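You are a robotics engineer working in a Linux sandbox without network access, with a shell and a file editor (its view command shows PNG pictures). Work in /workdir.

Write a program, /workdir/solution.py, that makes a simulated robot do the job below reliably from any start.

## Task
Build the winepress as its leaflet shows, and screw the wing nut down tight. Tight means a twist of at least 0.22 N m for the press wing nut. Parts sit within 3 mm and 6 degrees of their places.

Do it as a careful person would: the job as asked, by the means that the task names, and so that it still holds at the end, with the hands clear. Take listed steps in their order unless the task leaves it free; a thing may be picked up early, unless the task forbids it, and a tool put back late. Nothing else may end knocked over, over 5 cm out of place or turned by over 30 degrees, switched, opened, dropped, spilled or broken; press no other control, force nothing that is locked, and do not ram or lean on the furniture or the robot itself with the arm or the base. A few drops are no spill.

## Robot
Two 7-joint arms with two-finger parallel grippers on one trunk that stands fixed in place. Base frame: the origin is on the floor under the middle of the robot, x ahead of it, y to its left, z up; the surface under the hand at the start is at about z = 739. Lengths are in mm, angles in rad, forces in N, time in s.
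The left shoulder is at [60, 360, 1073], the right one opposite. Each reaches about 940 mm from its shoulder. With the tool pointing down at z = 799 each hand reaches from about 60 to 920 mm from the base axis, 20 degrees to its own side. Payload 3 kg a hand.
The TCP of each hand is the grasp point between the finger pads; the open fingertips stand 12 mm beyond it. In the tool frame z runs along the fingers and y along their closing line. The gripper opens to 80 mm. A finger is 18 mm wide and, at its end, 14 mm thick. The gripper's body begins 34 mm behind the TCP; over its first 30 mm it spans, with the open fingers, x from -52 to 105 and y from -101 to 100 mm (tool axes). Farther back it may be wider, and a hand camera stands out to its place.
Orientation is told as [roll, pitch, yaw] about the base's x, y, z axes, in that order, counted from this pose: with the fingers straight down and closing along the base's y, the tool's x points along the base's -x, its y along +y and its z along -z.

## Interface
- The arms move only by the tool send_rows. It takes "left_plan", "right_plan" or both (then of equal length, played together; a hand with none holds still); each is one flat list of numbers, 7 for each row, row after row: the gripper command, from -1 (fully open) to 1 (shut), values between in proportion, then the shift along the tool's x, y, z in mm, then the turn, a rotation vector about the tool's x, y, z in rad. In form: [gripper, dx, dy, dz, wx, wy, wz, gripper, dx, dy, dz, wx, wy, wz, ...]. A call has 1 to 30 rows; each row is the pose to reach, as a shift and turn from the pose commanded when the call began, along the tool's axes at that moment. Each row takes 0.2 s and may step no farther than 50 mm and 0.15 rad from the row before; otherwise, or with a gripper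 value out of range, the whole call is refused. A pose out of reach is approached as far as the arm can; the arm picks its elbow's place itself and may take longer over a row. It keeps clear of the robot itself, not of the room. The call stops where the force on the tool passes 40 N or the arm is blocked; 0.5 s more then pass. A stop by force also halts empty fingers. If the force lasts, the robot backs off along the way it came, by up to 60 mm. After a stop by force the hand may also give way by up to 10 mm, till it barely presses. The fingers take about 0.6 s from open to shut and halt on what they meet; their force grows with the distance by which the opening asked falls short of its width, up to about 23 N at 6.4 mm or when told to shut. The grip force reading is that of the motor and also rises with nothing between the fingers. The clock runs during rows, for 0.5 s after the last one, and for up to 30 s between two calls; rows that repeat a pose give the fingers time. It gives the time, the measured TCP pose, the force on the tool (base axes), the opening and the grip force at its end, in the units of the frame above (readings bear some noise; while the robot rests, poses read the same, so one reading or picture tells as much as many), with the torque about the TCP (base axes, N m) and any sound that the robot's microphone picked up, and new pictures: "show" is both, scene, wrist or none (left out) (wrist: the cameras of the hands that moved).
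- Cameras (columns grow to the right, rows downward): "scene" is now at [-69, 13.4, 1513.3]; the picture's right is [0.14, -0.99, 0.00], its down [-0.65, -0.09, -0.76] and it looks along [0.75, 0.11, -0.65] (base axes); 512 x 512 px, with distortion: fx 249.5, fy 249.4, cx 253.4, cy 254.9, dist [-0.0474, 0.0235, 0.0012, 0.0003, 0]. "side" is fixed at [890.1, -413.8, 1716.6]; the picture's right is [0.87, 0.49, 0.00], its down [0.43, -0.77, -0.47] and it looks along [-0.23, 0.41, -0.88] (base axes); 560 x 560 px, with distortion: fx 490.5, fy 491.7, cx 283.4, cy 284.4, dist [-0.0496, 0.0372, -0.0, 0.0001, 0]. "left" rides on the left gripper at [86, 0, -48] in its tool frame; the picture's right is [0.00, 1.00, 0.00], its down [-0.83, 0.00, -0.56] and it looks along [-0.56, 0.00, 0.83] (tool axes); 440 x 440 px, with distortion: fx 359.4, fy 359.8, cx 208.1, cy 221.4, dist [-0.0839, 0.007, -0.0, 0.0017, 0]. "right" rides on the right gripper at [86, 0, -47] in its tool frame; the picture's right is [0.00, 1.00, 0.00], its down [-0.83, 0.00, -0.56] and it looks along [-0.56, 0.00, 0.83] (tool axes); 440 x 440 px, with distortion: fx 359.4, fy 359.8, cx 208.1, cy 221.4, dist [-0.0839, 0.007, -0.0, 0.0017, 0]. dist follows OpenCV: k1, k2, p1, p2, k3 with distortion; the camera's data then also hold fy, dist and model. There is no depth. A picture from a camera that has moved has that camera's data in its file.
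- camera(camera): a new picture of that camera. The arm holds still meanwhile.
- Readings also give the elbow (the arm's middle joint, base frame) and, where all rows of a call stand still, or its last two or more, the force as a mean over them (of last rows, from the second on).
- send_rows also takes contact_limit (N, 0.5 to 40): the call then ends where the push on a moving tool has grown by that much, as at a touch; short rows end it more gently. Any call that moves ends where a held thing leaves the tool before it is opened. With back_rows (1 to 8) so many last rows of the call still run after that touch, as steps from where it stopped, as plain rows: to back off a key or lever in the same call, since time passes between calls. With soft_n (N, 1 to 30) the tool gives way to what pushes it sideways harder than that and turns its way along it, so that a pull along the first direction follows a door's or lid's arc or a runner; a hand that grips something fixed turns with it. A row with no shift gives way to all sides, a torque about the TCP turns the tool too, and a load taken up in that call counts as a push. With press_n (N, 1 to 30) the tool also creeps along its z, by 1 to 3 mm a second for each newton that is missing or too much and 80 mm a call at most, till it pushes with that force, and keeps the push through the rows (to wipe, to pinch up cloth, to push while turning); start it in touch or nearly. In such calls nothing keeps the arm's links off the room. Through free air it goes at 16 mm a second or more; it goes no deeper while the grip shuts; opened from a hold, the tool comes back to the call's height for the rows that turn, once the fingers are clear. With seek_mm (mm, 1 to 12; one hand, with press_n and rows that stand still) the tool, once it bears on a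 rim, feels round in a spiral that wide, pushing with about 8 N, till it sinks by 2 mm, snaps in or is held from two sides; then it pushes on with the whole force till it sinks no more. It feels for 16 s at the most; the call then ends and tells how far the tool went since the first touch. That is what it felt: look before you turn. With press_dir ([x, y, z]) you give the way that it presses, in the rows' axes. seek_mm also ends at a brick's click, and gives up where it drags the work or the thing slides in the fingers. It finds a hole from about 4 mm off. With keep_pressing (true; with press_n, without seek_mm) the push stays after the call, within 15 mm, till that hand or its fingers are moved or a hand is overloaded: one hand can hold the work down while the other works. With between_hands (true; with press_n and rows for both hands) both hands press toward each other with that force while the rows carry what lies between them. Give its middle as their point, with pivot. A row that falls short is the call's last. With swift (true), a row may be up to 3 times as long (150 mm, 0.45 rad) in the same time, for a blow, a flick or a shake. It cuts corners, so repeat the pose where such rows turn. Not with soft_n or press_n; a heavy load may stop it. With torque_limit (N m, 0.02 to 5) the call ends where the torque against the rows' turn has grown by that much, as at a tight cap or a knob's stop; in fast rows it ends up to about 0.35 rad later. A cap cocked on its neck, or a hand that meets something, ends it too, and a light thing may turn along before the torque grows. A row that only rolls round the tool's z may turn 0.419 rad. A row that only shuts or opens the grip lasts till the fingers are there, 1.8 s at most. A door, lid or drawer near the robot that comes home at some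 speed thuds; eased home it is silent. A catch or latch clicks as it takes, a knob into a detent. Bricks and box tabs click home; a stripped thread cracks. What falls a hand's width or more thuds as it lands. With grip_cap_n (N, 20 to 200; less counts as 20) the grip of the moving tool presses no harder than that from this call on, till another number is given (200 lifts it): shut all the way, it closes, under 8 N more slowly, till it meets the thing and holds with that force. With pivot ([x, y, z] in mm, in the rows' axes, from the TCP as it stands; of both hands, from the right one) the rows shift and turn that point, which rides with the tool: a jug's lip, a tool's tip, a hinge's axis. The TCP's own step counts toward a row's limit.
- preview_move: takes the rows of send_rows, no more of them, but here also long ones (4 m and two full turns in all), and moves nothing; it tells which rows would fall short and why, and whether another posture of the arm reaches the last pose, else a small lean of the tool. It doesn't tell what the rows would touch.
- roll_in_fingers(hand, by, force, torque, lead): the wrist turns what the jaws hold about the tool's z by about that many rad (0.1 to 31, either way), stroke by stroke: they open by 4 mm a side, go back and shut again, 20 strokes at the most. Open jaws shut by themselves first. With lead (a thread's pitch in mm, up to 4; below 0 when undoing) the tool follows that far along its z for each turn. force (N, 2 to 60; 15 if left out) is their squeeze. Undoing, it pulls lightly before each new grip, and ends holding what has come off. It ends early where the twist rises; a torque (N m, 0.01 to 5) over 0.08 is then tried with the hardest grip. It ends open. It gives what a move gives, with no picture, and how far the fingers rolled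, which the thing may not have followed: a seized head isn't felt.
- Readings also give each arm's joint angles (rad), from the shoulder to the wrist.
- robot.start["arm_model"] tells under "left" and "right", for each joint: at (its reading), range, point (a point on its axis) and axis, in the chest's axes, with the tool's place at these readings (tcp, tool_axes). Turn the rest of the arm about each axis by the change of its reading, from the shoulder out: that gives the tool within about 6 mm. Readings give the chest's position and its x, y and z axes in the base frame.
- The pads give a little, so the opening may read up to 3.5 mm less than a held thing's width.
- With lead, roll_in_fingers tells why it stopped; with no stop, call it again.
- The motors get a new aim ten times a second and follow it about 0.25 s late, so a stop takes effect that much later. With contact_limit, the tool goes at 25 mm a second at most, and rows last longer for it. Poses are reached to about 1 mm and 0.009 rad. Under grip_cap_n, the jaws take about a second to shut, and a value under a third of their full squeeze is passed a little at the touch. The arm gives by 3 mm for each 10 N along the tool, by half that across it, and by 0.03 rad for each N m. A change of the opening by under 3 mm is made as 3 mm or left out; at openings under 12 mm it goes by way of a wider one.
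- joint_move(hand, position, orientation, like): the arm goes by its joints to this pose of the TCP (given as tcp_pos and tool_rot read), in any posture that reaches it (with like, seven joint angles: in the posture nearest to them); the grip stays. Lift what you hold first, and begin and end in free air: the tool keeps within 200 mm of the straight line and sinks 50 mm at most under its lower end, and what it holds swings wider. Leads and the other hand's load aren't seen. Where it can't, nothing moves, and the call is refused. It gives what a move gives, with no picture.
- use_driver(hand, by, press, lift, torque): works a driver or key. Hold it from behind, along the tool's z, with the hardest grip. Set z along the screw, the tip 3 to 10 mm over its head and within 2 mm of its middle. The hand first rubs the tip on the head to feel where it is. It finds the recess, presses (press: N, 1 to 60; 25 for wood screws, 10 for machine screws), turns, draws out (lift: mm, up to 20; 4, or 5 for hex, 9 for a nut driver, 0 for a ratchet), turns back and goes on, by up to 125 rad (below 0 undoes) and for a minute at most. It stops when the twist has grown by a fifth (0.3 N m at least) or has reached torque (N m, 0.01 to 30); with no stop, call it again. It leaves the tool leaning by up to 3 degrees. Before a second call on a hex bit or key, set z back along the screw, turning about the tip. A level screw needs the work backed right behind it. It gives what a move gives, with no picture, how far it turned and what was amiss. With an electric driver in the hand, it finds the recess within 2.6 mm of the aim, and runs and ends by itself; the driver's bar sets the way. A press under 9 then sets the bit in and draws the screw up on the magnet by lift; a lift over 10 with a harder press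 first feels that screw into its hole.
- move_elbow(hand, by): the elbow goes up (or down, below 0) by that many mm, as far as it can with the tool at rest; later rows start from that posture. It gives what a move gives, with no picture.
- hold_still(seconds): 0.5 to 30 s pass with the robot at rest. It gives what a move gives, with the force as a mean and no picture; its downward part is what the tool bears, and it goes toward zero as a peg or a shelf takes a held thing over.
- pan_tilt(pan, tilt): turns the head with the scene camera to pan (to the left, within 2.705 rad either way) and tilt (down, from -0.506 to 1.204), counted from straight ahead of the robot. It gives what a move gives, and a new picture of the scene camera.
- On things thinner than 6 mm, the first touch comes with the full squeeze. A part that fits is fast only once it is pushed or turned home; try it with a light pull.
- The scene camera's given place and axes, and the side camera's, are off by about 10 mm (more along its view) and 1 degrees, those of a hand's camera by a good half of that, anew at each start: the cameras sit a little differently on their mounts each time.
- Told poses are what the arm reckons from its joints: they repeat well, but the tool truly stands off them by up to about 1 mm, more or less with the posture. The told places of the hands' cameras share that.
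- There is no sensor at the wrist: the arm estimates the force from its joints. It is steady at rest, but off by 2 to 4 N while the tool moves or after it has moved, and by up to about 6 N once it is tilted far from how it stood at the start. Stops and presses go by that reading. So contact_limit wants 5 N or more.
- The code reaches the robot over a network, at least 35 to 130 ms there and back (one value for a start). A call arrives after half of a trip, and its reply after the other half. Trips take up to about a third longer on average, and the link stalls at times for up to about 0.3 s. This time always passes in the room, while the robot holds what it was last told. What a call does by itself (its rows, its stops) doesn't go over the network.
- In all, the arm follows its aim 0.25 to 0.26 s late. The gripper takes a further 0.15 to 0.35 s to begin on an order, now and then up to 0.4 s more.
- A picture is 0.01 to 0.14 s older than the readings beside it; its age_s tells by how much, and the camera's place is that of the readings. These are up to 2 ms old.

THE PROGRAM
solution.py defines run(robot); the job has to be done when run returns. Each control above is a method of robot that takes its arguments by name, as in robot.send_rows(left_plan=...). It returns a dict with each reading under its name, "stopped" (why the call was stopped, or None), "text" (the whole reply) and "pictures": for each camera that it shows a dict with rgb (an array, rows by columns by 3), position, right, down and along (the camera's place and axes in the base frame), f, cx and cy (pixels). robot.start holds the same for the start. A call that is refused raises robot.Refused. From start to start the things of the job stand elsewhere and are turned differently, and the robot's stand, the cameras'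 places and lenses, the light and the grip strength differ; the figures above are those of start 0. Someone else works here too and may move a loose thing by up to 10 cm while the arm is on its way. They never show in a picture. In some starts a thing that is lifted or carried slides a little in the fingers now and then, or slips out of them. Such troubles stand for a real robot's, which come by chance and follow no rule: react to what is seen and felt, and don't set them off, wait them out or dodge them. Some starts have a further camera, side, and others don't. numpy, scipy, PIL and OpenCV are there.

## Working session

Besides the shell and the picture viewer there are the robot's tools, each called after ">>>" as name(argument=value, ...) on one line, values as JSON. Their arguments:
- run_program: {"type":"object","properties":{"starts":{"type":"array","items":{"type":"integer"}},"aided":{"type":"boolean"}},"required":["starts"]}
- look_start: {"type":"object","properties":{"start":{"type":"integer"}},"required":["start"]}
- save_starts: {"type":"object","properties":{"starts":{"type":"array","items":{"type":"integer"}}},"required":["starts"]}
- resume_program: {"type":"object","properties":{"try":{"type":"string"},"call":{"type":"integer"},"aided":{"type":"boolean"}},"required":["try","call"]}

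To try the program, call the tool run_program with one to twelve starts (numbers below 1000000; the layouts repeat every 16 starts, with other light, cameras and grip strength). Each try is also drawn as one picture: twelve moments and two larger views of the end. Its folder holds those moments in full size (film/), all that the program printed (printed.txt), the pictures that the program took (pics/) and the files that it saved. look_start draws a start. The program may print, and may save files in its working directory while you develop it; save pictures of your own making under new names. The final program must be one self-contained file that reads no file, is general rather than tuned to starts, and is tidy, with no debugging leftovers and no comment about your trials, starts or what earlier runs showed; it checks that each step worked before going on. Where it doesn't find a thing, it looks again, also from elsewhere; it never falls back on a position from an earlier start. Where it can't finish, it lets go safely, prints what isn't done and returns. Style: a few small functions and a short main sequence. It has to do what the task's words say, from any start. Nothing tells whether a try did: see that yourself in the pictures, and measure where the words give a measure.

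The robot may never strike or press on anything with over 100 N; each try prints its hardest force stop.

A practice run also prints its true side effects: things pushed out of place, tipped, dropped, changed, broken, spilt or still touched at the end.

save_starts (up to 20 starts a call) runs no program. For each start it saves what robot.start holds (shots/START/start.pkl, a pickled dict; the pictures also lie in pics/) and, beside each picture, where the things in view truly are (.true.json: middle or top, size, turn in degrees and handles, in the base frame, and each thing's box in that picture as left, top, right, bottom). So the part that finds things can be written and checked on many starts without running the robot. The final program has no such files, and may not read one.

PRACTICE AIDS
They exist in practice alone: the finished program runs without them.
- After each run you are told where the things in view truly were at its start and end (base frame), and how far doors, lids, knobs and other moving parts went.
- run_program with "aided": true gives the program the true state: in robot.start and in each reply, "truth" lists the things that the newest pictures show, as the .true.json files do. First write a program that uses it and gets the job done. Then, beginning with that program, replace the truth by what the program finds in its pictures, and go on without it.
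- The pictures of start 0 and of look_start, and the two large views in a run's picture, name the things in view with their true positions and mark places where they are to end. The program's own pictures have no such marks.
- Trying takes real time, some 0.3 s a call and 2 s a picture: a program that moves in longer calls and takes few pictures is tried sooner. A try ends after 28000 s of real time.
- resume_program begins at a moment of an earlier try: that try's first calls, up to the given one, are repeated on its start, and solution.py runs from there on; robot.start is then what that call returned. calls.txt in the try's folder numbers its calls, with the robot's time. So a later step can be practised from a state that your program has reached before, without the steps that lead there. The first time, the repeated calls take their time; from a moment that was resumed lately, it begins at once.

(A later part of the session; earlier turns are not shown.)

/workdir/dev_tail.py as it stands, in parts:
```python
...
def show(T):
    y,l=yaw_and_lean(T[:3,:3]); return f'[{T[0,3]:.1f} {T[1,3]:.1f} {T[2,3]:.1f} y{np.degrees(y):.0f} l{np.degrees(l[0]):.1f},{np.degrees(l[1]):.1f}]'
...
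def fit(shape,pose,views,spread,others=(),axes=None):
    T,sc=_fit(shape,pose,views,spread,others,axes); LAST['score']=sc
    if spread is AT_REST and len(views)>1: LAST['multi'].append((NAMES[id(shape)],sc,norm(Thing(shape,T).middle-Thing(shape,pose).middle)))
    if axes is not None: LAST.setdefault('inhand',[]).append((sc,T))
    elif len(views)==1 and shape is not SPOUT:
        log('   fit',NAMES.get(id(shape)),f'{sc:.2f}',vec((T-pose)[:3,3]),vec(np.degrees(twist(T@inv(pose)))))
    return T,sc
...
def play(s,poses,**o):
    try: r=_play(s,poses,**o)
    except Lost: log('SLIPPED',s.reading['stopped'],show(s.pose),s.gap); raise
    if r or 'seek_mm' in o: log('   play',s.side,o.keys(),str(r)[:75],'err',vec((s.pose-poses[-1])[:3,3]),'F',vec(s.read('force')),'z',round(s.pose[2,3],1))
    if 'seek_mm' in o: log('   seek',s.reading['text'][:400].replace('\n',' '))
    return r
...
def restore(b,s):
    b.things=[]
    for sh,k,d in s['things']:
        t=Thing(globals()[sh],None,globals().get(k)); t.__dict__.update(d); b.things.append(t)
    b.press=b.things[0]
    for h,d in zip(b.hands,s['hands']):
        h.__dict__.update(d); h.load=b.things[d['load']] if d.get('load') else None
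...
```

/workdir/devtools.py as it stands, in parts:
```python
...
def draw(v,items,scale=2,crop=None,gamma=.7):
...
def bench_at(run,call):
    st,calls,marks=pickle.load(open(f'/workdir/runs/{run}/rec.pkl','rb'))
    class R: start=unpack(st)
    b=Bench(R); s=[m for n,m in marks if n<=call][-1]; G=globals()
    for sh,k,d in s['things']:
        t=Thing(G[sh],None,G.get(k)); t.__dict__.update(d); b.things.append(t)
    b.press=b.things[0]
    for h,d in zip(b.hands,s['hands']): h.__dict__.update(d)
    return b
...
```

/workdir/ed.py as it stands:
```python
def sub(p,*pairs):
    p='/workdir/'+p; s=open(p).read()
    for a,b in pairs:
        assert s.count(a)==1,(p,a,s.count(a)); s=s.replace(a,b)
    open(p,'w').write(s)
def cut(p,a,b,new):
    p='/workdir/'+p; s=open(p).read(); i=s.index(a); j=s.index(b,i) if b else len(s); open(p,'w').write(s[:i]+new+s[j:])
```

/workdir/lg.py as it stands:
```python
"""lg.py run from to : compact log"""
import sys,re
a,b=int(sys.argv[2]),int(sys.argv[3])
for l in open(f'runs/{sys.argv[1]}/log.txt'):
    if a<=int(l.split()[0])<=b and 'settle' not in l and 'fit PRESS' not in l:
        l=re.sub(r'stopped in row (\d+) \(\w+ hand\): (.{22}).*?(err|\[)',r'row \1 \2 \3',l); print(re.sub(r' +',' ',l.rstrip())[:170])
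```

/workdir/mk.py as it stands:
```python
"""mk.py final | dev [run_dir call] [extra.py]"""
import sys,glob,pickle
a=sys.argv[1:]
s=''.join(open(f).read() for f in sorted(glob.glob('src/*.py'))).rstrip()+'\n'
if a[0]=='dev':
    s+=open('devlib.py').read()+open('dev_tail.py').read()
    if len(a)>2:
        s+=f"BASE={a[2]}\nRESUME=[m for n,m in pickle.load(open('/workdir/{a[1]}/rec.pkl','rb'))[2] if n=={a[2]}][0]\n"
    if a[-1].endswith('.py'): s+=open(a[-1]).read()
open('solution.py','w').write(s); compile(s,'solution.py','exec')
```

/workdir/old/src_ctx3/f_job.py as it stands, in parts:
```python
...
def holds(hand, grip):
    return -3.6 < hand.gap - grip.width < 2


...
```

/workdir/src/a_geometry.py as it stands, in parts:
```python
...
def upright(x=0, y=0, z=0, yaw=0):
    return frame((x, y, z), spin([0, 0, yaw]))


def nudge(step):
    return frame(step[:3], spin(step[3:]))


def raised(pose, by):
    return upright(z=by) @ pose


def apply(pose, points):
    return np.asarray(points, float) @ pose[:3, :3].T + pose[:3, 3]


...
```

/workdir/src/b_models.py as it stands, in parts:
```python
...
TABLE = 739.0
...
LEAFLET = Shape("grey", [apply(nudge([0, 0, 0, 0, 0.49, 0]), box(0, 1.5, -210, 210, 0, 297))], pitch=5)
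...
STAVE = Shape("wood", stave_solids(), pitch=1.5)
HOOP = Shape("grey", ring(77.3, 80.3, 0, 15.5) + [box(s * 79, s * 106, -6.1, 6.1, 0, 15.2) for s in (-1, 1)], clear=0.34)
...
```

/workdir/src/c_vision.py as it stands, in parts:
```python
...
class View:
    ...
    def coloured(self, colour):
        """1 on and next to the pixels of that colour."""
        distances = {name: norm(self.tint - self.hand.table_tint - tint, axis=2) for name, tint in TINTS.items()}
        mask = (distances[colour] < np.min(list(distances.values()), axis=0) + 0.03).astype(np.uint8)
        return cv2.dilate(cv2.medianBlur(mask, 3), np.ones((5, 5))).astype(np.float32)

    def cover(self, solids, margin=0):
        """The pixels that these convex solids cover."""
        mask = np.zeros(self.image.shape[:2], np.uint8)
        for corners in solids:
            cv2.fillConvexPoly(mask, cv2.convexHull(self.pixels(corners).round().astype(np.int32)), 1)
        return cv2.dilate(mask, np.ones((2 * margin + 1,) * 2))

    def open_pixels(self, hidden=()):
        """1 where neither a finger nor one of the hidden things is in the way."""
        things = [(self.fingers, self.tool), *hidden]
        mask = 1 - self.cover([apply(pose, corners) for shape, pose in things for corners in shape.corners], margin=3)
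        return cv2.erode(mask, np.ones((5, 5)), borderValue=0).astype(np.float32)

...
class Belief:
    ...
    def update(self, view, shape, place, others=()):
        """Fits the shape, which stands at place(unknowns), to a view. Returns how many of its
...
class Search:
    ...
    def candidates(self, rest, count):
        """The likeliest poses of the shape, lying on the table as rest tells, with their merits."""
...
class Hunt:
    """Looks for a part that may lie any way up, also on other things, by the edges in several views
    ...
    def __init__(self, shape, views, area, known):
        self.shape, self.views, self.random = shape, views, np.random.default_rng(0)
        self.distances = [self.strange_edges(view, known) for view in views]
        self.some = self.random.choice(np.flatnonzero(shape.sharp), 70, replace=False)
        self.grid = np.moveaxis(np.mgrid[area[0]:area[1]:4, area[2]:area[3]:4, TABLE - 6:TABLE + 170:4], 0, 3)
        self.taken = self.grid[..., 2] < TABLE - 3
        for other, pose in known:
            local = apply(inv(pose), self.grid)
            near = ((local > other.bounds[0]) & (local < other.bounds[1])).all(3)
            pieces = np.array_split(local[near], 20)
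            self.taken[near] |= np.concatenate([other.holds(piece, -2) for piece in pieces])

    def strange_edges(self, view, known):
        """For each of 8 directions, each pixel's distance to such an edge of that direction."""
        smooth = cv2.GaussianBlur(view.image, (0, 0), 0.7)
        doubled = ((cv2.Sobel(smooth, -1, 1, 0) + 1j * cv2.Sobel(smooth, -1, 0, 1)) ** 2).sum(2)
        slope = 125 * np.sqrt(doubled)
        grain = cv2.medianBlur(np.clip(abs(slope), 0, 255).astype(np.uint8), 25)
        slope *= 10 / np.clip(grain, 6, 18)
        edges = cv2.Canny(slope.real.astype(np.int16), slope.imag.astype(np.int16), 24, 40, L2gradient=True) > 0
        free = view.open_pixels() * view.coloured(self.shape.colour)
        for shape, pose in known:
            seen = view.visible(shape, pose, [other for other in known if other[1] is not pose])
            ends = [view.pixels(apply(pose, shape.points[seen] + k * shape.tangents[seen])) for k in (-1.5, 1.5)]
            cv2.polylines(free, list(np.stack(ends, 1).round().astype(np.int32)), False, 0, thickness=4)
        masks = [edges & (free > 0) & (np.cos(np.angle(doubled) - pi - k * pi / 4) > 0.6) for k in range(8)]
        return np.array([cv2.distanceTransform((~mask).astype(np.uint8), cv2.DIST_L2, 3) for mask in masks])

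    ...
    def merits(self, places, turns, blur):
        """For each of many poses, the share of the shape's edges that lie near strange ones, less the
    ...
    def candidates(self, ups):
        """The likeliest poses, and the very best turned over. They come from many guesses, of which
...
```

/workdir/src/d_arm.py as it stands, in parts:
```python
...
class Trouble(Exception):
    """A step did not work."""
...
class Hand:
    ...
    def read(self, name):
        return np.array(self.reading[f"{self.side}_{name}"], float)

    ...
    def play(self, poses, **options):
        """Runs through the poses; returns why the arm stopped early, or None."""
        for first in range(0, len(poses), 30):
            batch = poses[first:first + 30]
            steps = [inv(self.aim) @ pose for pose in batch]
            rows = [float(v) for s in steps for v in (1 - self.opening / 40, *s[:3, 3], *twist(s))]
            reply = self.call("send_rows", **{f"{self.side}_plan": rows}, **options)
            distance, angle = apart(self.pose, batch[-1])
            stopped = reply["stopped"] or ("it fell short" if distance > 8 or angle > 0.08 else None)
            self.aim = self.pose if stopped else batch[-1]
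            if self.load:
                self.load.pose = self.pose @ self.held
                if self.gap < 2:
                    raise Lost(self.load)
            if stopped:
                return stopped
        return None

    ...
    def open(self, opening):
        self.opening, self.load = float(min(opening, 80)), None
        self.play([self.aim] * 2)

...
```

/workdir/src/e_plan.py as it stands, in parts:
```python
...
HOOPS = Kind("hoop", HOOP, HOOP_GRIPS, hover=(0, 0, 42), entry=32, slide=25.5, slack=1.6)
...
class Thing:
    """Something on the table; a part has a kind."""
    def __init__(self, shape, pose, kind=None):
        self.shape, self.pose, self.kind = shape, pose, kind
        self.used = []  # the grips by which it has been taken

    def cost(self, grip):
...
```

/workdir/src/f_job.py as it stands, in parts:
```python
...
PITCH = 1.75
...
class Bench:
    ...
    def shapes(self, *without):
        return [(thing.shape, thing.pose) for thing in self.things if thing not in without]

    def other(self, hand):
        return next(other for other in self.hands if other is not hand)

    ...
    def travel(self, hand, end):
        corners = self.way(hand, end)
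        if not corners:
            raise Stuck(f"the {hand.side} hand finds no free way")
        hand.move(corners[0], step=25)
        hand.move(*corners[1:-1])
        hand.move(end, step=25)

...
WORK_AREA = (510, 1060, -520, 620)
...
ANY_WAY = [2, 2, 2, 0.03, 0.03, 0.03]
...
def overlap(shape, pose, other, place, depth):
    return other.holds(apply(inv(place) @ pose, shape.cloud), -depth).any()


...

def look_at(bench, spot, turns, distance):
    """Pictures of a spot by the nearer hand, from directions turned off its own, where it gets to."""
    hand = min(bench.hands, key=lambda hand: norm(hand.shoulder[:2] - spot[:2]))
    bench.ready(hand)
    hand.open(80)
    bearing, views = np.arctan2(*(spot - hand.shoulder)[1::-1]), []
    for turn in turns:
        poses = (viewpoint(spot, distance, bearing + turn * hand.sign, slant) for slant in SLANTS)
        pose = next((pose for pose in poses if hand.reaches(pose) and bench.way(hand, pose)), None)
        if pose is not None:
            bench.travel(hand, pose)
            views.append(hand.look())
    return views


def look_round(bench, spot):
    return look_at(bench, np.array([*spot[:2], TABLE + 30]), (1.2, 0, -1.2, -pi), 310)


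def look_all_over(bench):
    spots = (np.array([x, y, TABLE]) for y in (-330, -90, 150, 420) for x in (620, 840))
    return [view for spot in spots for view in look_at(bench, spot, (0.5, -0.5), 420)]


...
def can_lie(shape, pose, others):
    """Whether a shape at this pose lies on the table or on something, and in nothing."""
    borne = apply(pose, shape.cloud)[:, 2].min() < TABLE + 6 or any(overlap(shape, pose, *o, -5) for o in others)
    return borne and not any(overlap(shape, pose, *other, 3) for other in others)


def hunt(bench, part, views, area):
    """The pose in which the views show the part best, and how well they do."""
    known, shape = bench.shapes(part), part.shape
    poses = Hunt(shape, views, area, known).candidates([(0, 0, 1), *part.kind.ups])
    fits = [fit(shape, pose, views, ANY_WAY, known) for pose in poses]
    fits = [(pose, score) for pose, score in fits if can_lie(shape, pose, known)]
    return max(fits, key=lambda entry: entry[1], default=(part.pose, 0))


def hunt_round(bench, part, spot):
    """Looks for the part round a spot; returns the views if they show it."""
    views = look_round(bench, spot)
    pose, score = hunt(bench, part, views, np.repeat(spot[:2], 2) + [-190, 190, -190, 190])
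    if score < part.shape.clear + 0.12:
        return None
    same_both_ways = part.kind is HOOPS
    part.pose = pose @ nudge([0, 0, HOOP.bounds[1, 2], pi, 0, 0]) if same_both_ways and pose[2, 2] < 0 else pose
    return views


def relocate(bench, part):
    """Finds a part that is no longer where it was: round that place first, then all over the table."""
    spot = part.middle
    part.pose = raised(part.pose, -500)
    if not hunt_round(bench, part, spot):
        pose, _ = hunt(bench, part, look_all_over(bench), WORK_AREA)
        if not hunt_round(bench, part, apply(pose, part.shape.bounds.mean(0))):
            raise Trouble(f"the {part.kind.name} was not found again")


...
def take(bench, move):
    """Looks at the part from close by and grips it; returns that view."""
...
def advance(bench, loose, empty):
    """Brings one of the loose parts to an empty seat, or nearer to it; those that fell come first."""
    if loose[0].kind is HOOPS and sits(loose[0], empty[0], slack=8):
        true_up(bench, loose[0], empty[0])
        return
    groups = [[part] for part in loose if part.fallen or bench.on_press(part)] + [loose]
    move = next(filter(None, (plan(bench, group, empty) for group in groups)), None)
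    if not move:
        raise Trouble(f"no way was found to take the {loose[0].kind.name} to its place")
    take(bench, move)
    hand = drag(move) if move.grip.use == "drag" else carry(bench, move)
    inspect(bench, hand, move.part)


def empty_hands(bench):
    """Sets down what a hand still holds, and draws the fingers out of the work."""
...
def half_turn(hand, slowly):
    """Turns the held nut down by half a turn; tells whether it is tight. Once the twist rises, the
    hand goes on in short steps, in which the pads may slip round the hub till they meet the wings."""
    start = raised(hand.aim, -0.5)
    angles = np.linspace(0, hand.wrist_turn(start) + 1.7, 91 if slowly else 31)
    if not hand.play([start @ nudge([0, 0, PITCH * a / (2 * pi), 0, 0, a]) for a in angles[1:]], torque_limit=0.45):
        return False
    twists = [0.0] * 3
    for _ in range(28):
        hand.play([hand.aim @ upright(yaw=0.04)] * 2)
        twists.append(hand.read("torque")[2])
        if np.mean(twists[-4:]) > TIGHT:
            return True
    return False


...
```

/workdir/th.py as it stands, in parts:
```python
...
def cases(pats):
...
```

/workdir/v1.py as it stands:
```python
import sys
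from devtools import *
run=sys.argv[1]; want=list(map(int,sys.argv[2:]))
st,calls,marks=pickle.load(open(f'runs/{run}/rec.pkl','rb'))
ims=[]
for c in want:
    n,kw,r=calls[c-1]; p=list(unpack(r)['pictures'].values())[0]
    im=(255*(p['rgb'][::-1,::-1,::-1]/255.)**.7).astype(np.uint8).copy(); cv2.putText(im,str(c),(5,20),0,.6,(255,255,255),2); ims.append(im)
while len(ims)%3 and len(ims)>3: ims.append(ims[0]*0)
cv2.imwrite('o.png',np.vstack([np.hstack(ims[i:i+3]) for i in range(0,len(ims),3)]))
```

View /workdir/o.png

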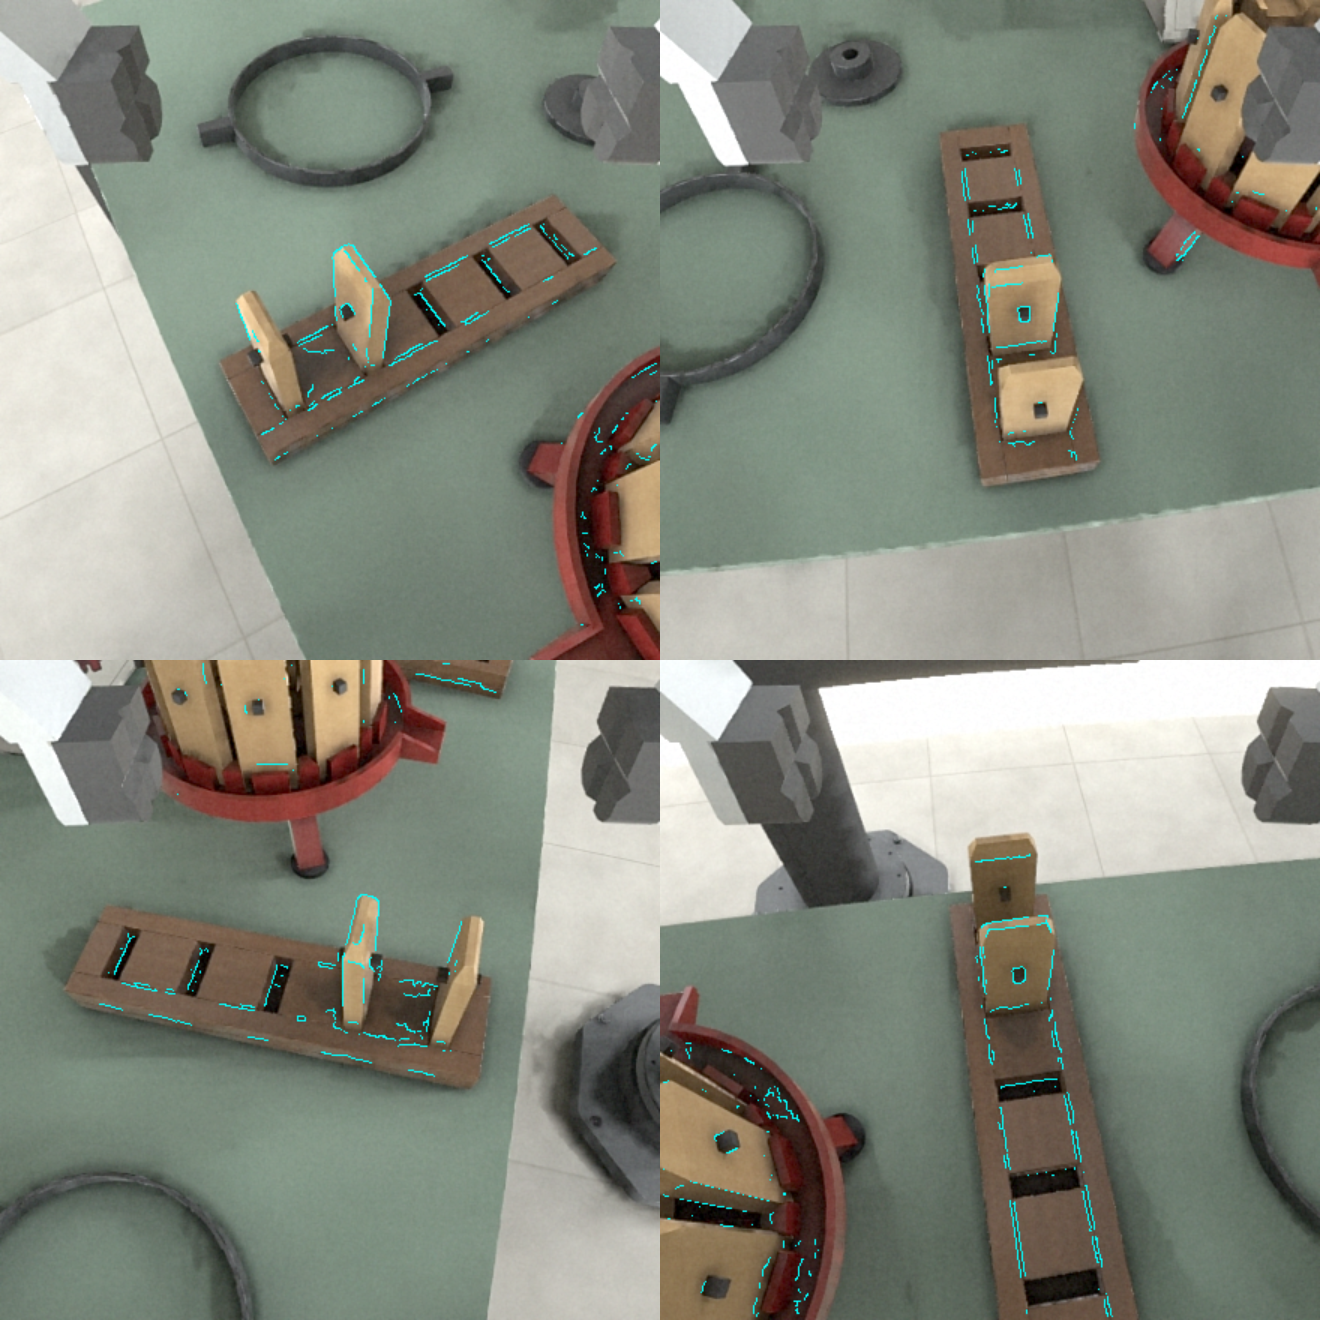

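```bash
cd /workdir && python v1.py 028_start34 424 429; sed -n 1,200p src/f_job.py | grep -n "SLANTS" 
```

```text
75:SLANTS = (0.45, 0.6, 0.3, 0.75, 0.9, 0.1, -0.1, -0.3)
140:        poses = (viewpoint(spot, distance, bearing + turn * hand.sign, slant) for slant in SLANTS)
```

View /workdir/o.png

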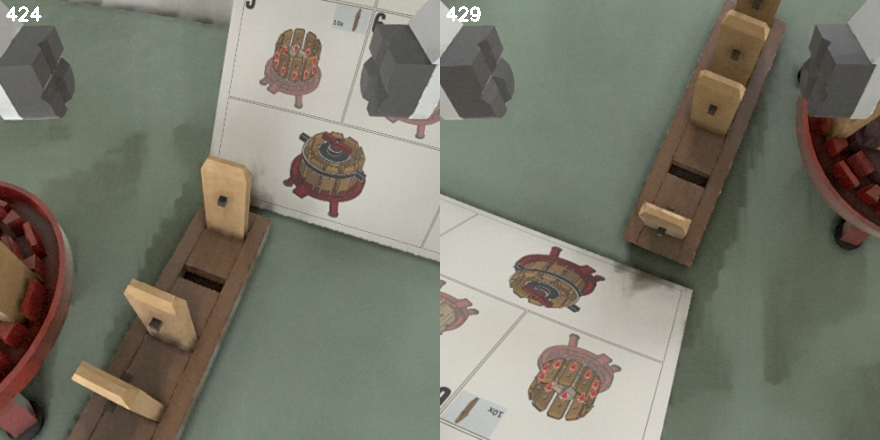

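```bash
cd /workdir && python - <<'E'
from ed import sub
sub('src/d_arm.py',("""                if self.gap < 2:
""","""                if self.gap < 2 or "left the tool" in str(stopped):
"""))
sub('src/c_vision.py',("""            local = apply(inv(pose), self.grid)
            near = ((local > other.bounds[0]) & (local < other.bounds[1])).all(3)
            pieces = np.array_split(local[near], 20)
            self.taken[near] |= np.concatenate([other.holds(piece, -2) for piece in pieces])
""","""            local, margin = apply(inv(pose), self.grid), 12 if other is LEAFLET else -2
            near = ((local > other.bounds[0] - margin) & (local < other.bounds[1] + margin)).all(3)
            pieces = np.array_split(local[near], 20)
            self.taken[near] |= np.concatenate([other.holds(piece, margin) for piece in pieces])
"""))
sub('src/f_job.py',
('''def look_at(bench, spot, turns, distance):
    """Pictures of a spot by the nearer hand, from directions turned off its own, where it gets to."""
''','''def look_at(bench, spot, turns, distance):
    """Up to four pictures of a spot by the nearer hand, from directions turned off its own."""
'''),
("""        if pose is not None:
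            bench.travel(hand, pose)
""","""        if pose is not None and len(views) < 4:
            bench.travel(hand, pose)
"""),
("(1.2, 0, -1.2, -pi), 310)","(1.2, 0, -1.2, -pi, -2.2, -0.6, 0.6, 2.2), 310)"),
('''    """Whether a shape at this pose lies on the table or on something, and in nothing."""
    borne = apply(pose, shape.cloud)[:, 2].min() < TABLE + 6 or any(overlap(shape, pose, *o, -5) for o in others)
    return borne and not any(overlap(shape, pose, *other, 3) for other in others)
''','''    """Whether a shape at this pose lies on the table or on something, and in nothing."""
    bearers = (other for other in others if other[0] is not LEAFLET)
    borne = apply(pose, shape.cloud)[:, 2].min() < TABLE + 6 or any(overlap(shape, pose, *b, -5) for b in bearers)
    return borne and not any(overlap(shape, pose, *other, 3) for other in others)
'''),
("""    poses = Hunt(shape, views, area, known).candidates([(0, 0, 1), *part.kind.ups])
""","""    poses = Hunt(shape, views, area, known).candidates([(0, 0, 1), *part.kind.ups]) + [part.origin]
"""),
('''    """Looks for the part round a spot; returns the views if they show it."""
    views = look_round(bench, spot)
    pose, score = hunt(bench, part, views, np.repeat(spot[:2], 2) + [-190, 190, -190, 190])
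    if score < part.shape.clear + 0.12:
        return None
    same_both_ways = part.kind is HOOPS
    part.pose = pose @ nudge([0, 0, HOOP.bounds[1, 2], pi, 0, 0]) if same_both_ways and pose[2, 2] < 0 else pose
    return views


def relocate(bench, part):
    """Finds a part that is no longer where it was: round that place first, then all over the table."""
    spot = part.middle
    part.pose = raised(part.pose, -500)
    if not hunt_round(bench, part, spot):
        pose, _ = hunt(bench, part, look_all_over(bench), WORK_AREA)
        if not hunt_round(bench, part, apply(pose, part.shape.bounds.mean(0))):
            raise Trouble(f"the {part.kind.name} was not found again")
''','''    return hunt(bench, part, look_round(bench, spot), np.repeat(spot[:2], 2) + [-190, 190, -190, 190])


def relocate(bench, part):
    """Finds a part that is no longer where it was: round that place first, then all over the table."""
    spot = part.middle
    part.pose = raised(part.pose, -500)
    finds = [hunt_round(bench, part, spot)]
    if finds[0][1] < part.shape.clear + 0.24:
        pose, _ = hunt(bench, part, look_all_over(bench), WORK_AREA)
        finds.append(hunt_round(bench, part, Thing(part.shape, pose).middle))
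    pose, score = max(finds, key=lambda entry: entry[1])
    if score < part.shape.clear + 0.12:
        raise Trouble(f"the {part.kind.name} was not found again")
    same_both_ways = part.kind is HOOPS
    part.pose = pose @ nudge([0, 0, HOOP.bounds[1, 2], pi, 0, 0]) if same_both_ways and pose[2, 2] < 0 else pose
'''),
("""    part.pose = pose
    part.used.append(grip)
""","""    part.pose = part.origin = pose
    part.used.append(grip)
"""))
sub('src/e_plan.py',("""        self.used = []  # the grips by which it has been taken
""","""        self.origin = pose  # where it was last taken from
        self.used = []  # the grips by which it has been taken
"""))
E
cat > /tmp/x.py <<'E'
s=open('/workdir/devtools.py').read()
s=s.replace("t=Thing(G[sh],None,G.get(k)); t.__dict__.update(d); b.things.append(t)","t=Thing(G[sh],d['pose'],G.get(k)); t.__dict__.update(d); b.things.append(t)")
open('/workdir/devtools.py','w').write(s)
s=open('/workdir/dev_tail.py').read()
s=s.replace("t=Thing(globals()[sh],None,globals().get(k))","t=Thing(globals()[sh],d['pose'],globals().get(k))")
open('/workdir/dev_tail.py','w').write(s)
E
python /tmp/x.py; grep -h " HUNT " runs/02[4-9]*/log.txt | awk '{print $3,$4,$5,$6}' | sort | awk '{printf "%s | ", $0}'; (python th.py 028_start34 028_start44 028_start49 > /tmp/th1.txt &  python th.py 028_start42 028_start39 027 > /tmp/th2.txt; wait); cat /tmp/th1.txt /tmp/th2.txt
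```

```text
block 16 0.00 [830.6 | block 16 0.40 [697.9 | block 16 0.79 [852.1 | block 4 0.00 [797.2 | block 4 0.00 [830.6 | block 4 0.00 [832.0 | block 4 0.00 [832.0 | block 4 0.60 [852.6 | block 4 0.77 [802.8 | block 4 0.79 [795.9 | block 4 0.79 [796.2 | block 4 0.80 [663.5 | block 4 0.80 [798.3 | block 4 0.80 [801.1 | block 4 0.81 [794.8 | block 4 0.81 [806.1 | block 4 0.82 [589.2 | block 4 0.82 [797.2 | block 4 0.82 [804.2 | block 4 0.82 [807.0 | block 4 0.84 [592.4 | block 4 0.84 [790.9 | block 4 0.84 [795.2 | block 4 0.85 [800.3 | block 4 0.85 [813.1 | block 4 0.85 [846.5 | block 4 0.86 [790.5 | block 4 0.87 [629.7 | block 4 0.87 [808.5 | block 4 0.87 [840.1 | block 4 0.87 [842.6 | block 4 0.88 [794.0 | block 4 0.88 [794.9 | block 4 0.88 [797.6 | block 4 0.88 [798.9 | block 4 0.88 [804.0 | block 4 0.88 [880.9 | block 4 0.89 [799.0 | block 4 0.89 [800.2 | block 4 0.89 [800.6 | block 4 0.89 [802.1 | block 4 0.89 [835.8 | block 4 0.89 [837.6 | block 4 0.89 [841.6 | block 4 0.89 [842.8 | block 4 0.90 [668.5 | block 4 0.90 [800.9 | block 4 0.90 [811.7 | block 4 0.90 [815.3 | block 4 0.90 [817.9 | block 4 0.90 [832.4 | block 4 0.90 [832.8 | block 4 0.90 [833.9 | block 4 0.90 [836.5 | block 4 0.90 [838.4 | block 4 0.90 [844.6 | block 4 0.91 [594.0 | block 4 0.91 [795.2 | block 4 0.91 [800.3 | block 4 0.91 [801.0 | block 4 0.91 [802.2 | block 4 0.91 [804.9 | block 4 0.91 [806.3 | block 4 0.91 [814.9 | block 4 0.92 [698.2 | block 4 0.92 [705.3 | block 4 0.92 [757.0 | block 4 0.92 [800.7 | block 4 0.92 [804.8 | block 4 0.93 [800.3 | block 4 0.93 [804.5 | block 4 0.93 [832.0 | block 4 0.93 [834.1 | block 4 0.94 [805.3 | board 4 0.73 [569.3 | board 4 0.77 [665.7 | board 4 0.86 [613.1 | board 4 0.87 [696.5 | board 4 0.89 [587.0 | board 4 0.89 [658.3 | hoop 4 0.64 [688.2 | hoop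 4 0.71 [690.0 | hoop 4 0.73 [688.8 | hoop 4 0.78 [696.2 | plate 2 0.81 [869.6 | plate 4 0.84 [865.3 | plate 4 0.86 [863.7 | plate 4 0.87 [822.0 | stave 2 0.62 [1066.5 | stave 4 0.71 [823.6 | stave 4 0.75 [730.0 | stave 4 0.75 [747.2 | stave 4 0.77 [739.4 | stave 4 0.84 [532.9 | stave 4 0.87 [612.5 | stave 4 0.87 [726.1 | stave 4 0.87 [757.4 | stave 4 0.88 [679.4 | stave 4 0.91 [719.5 | wing nut 16 0.79 | wing nut 4 0.39 | wing nut 4 0.85 | 
Still running in the background as job /tmp/bash_jobs.1000/286b6d444764 (pid 9373).
```

```bash
cd /workdir && grep -v "block 4 old 0.[89].*new 0.[89]" /tmp/th1.txt /tmp/th2.txt | cut -d: -f2; cat /tmp/th1.txt /tmp/th2.txt | wc -l
```

```text
028_start34 429 stave 2 old 0.62 1066 -75 822 new 0.00 865 -65 363 up 1.00 12s
028_start34 622 stave 4 old 0.87 726 309 750 new 0.87 726 309 750 up 1.00 22s
028_start49 753 stave 4 old 0.88 679 -83 750 new 0.88 679 -83 750 up 1.00 22s
028_start49 968 hoop 4 old 0.78 696 475 738 new 0.79 696 475 754 up -1.00 20s
027_start40 85 board 4 old 0.87 696 -265 738 new 0.87 696 -265 738 up 1.00 16s
027_start44 400 block 4 old 0.79 796 -169 740 new 0.79 796 -169 739 up 1.00 13s
027_start44 443 block 4 old 0.79 796 -169 740 new 0.79 796 -169 740 up 1.00 11s
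027_start44 645 block 4 old 0.77 803 -170 740 new 0.76 803 -169 740 up 1.00 12s
027_start54 83 board 4 old 0.77 666 -290 738 new 0.77 666 -290 738 up 1.00 12s
027_start54 618 stave 4 old 0.91 720 280 780 new 0.92 720 280 780 up -0.38 12s
028_start39 117 board 4 old 0.73 569 -265 739 new 0.73 569 -265 739 up 1.00 12s
67
```

```bash
cd /workdir && cat > t12.py <<'E'
from th import *
for run,c,b,part,views,spot,l in cases(['028_start34']):
    if c!=429: continue
    part.pose=raised(part.pose,-500); known=b.shapes(part)
    H=Hunt(part.shape,views,np.repeat(spot[:2],2)+[-190,190,-190,190],known)
    T=upright(865,-65.5,749,np.radians(177))
    print('true merit',H.merits(T[None,:3,3],Rotation.from_matrix(T[None,:3,:3]),1.3), 'fit',fit(STAVE,T,views,ANY_WAY,known)[1],can_lie(STAVE,T,known))
    for P in H.candidates([(0,0,1),*part.kind.ups]):
        Q,sc=fit(STAVE,P,views,ANY_WAY,known); print(show(P),H.merits(P[None,:3,3],Rotation.from_matrix(P[None,:3,:3]),1.3),round(sc,2),can_lie(STAVE,Q,known))
    print([show(t.pose) for t in b.things if t.shape is LEAFLET])
    ims=[]
    for v,d in zip(views,H.distances):
        im=draw(v,[(t.shape,t.pose) for t in b.things if t.shape is LEAFLET],scale=1)[::-1,::-1].copy(); im[d.min(0)==0]=(0,0,255); ims.append(cv2.resize(im[::-1,::-1],None,fx=1.5,fy=1.5))
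    cv2.imwrite('o.png',np.hstack(ims))
E
python t12.py
```

```text
true merit [0.25] fit 0.9313668588264994 True
[927.7 -98.1 888.2 yaw -64.1 lean -15.2,-6.9] [0.481] 0.22 False
[928.3 -97.8 907.7 yaw -64.4 lean -16.2,-7.6] [0.458] 0.3 False
[965.7 -79.4 892.0 yaw 101.3 lean -6.1,-27.7] [0.455] 0.2 False
[1124.1 -59.0 793.6 yaw 80.4 lean 8.0,-64.9] [0.45] 0.0 False
[1090.2 -78.7 810.4 yaw -78.2 lean 9.5,-62.6] [0.442] 0.0 False
[1048.3 -69.3 815.9 yaw -10.2 lean -20.9,104.2] [0.441] 0.0 False
[937.4 -110.2 884.3 yaw -136.6 lean -10.3,-10.1] [0.438] 0.14 False
[1122.1 -67.3 797.5 yaw 114.2 lean 10.7,-69.4] [0.437] 0.0 False
[943.0 -92.0 894.2 yaw 100.2 lean -8.2,-18.9] [0.425] 0.22 False
[1082.4 -81.1 800.6 yaw -84.0 lean 8.0,-51.5] [0.425] 0.0 False
[932.0 -111.3 883.6 yaw -151.9 lean -9.3,-8.9] [0.421] 0.12 False
[868.1 -66.3 761.8 yaw -3.6 lean -0.2,0.0] [0.419] 0.55 False
[916.0 -72.5 982.1 yaw 113.0 lean 148.7,67.6] [0.337] 0.19 False
[916.0 -72.5 982.1 yaw -67.0 lean 148.7,67.6] [0.41] 0.19 False
[927.7 -98.1 888.2 yaw 115.9 lean -15.2,-6.9] [0.365] 0.23 False
['[912.1 -234.3 739.0 yaw -0.3 lean -0.0,1.0]']
```

View /workdir/o.png

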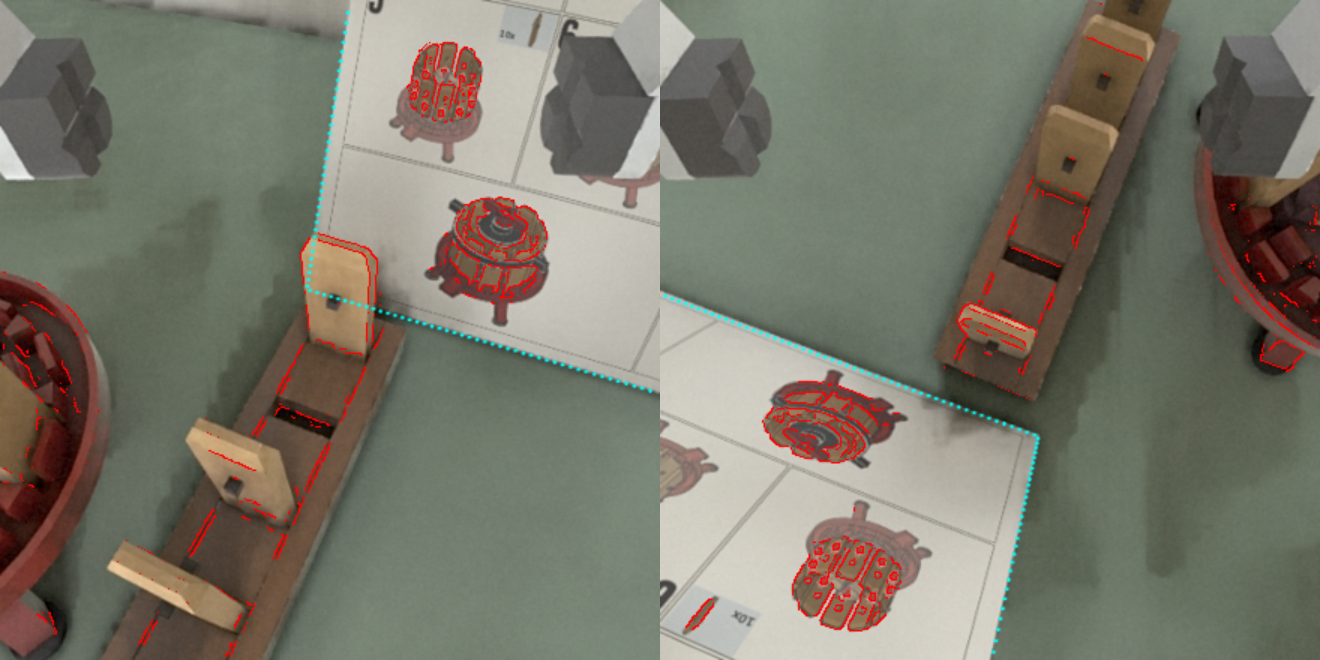

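```bash
cd /workdir && python - <<'E'
from ed import sub
sub('src/c_vision.py',("""            local, margin = apply(inv(pose), self.grid), 12 if other is LEAFLET else -2
            near = ((local > other.bounds[0] - margin) & (local < other.bounds[1] + margin)).all(3)
            pieces = np.array_split(local[near], 20)
            self.taken[near] |= np.concatenate([other.holds(piece, margin) for piece in pieces])
""","""            local = apply(inv(pose), self.grid)
            near = ((local > other.bounds[0]) & (local < other.bounds[1])).all(3)
            pieces = np.array_split(local[near], 20)
            self.taken[near] |= np.concatenate([other.holds(piece, -2) for piece in pieces])
"""),
("""        free = view.open_pixels() * view.coloured(self.shape.colour)
""","""        printed = view.cover([apply(pose, shape.points) for shape, pose in known if shape is LEAFLET])
        free = view.open_pixels() * view.coloured(self.shape.colour) * (1 - printed)
"""))
E
python t12.py; python th.py 028_start34
```

```text
true merit [0.199] fit 0.9313668588264994 True
[742.6 -88.1 902.3 yaw 0.0 lean 9.4,-13.7] [0.484] 0.19 False
[750.1 -96.7 881.3 yaw 84.7 lean 9.6,-13.9] [0.431] 0.25 False
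[756.2 -93.7 868.0 yaw 88.6 lean 8.6,-21.9] [0.43] 0.22 False
[722.9 -81.8 874.4 yaw -3.8 lean 10.5,-2.2] [0.408] 0.21 False
[701.0 -90.3 867.2 yaw 80.9 lean 5.2,-2.3] [0.381] 0.56 False
[737.1 -109.3 927.2 yaw 152.8 lean -81.1,0.9] [0.376] 0.41 False
[747.7 -103.6 904.2 yaw -103.4 lean 10.8,-8.2] [0.36] 0.18 False
[853.8 -68.7 768.8 yaw -12.3 lean -4.1,-88.5] [0.349] 0.48 False
[689.5 -82.8 876.0 yaw -82.1 lean 14.8,37.5] [0.349] 0.4 False
[856.8 -68.2 769.9 yaw 0.7 lean -2.6,-84.5] [0.348] 0.55 False
[853.4 -68.3 767.6 yaw -9.6 lean -3.5,-86.9] [0.347] 0.47 False
[862.2 -74.3 770.9 yaw -13.4 lean -6.7,7.3] [0.343] 0.29 False
[719.5 -104.1 996.2 yaw -110.9 lean -92.7,134.5] [0.367] 0.15 False
[719.5 -104.1 996.2 yaw 69.1 lean -92.7,134.5] [0.487] 0.25 False
[742.6 -88.1 902.3 yaw -180.0 lean 9.4,-13.7] [0.322] 0.19 False
['[912.1 -234.3 739.0 yaw -0.3 lean -0.0,1.0]']
028_start34 294 block 4 old 0.92 698 -234 739 new 0.92 698 -234 739 up 1.00 13s
028_start34 429 stave 2 old 0.62 1066 -75 822 new 0.00 865 -65 363 up 1.00 6s
028_start34 622 stave 4 old 0.87 726 309 750 new 0.87 726 309 750 up 1.00 13s
```

```bash
cd /workdir && grep -h "half_turn True" runs/02[4-9]*/log.txt | awk '{printf "%s ", $4}'; echo; grep -l crack runs/*/log.txt; python lg.py 028_start42 1135 1175; python - <<'E'
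import pickle
st,calls,marks=pickle.load(open('/workdir/runs/028_start42/rec.pkl','rb'))
for i in range(1160,1175):
    n,kw,r=calls[i]; print(i+1,n,len(kw.get('left_plan',[]))//7,r['left_torque'],r['left_tool_rot'],r['left_finger_gap'],r['left_tcp_pos'][2],(r['stopped'] or '')[:60])
E
```

```text
0.64 0.67 0.97 0.81 0.79 0.78 0.41 0.92 0.71 0.65 0.64 0.66 0.6 0.64 0.75 0.75 0.67 1.11 0.81 0.7 
1136 half_turn False 0.06
1141 fit NUT 0.82 (1.8 0.7 -0.2) (0.2 -0.3 -0.2)
1141 stands [1.3 0.5 162.9 y-164 l0.0,0.1]
1153 half_turn False 0.18
1158 fit NUT 0.83 (2.1 0.8 0.2) (-0.2 0.2 0.4)
1158 stands [1.4 0.4 162.2 y-163 l0.1,0.1]
1169 play left dict_keys(['torque_limit']) row 19 the torque grew by the err (-0.2 -0.2 0.3) F (-0.9 -0.2 0.4) z 916.2
1172 half_turn True 1.11
1161 send_rows 9 [-0.03, 0.05, 0.06] [0.002, -0.004, 0.292] 43.8 919.2 
1162 send_rows 2 [-0.07, -0.02, 0.16] [0.002, -0.004, 0.292] 43.8 917.3 
1163 send_rows 2 [-0.06, -0.02, 0.11] [0.002, -0.003, 0.293] 43.8 917.5 
1164 send_rows 2 [-0.01, 0.01, 0.09] [0.001, -0.003, 0.291] 43.8 917.6 
1165 send_rows 2 [-0.02, 0.01, 0.12] [0.002, -0.003, 0.293] 43.8 917.6 
1166 send_rows 2 [0.03, -0.12, 0.04] [0.003, 0.005, 0.293] 43.8 916.5 
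1167 send_rows 2 [0.27, 0.13, 0.16] [-0.004, 0.007, 0.293] 29.8 916.6 
1168 send_rows 30 [-0.02, -0.16, 0.4] [-0.002, 0.002, -0.742] 27.5 916.4 
1169 send_rows 30 [-0.04, 0.1, 0.01] [-0.002, 0.0, -1.351] 29.4 916.2 stopped in row 19 (left hand): the torque grew by the amount
1170 send_rows 2 [-0.11, -0.33, 0.97] [-0.002, 0.002, -1.361] 29.4 916.2 
1171 send_rows 2 [-0.19, -0.71, 1.18] [0.0, 0.002, -1.396] 29.8 916.2 
1172 send_rows 2 [0.01, 0.18, 1.11] [0.0, 0.002, -1.435] 29.8 916.2 
1173 send_rows 2 [-0.08, -0.14, 0.09] [0.0, 0.002, -1.471] 36.8 916.2 
1174 send_rows 4 [-0.08, -0.09, -0.02] [0.0, 0.002, -1.471] 36.8 935.6 
1175 send_rows 3 [0.11, -0.06, 0.0] [0.0, 0.002, -1.471] 36.8 971.1 
```

```bash
cd /workdir && python - <<'E'
from ed import sub
sub('src/f_job.py',
("""    if not hand.play([start @ nudge([0, 0, PITCH * a / (2 * pi), 0, 0, a]) for a in angles[1:]], torque_limit=0.45):
        return False
""","""    stages = np.reshape([start @ nudge([0, 0, PITCH * a / (2 * pi), 0, 0, a]) for a in angles[1:]], (-1, 30, 4, 4))
    if not any(hand.play(stage, torque_limit=0.45) or hand.read("torque")[2] > 0.35 for stage in stages):
        return False
"""),
("""    if not move:
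        raise Trouble(f"no way was found to take the {loose[0].kind.name} to its place")
    take(bench, move)
""","""    if not move:
        spot = loose[0].middle
        relocate(bench, loose[0])
        if norm(loose[0].middle - spot) < 3:
            raise Trouble(f"no way was found to take the {loose[0].kind.name} to its place")
        return
    take(bench, move)
"""))
E
python mk.py dev
```

```text
(no output)
```

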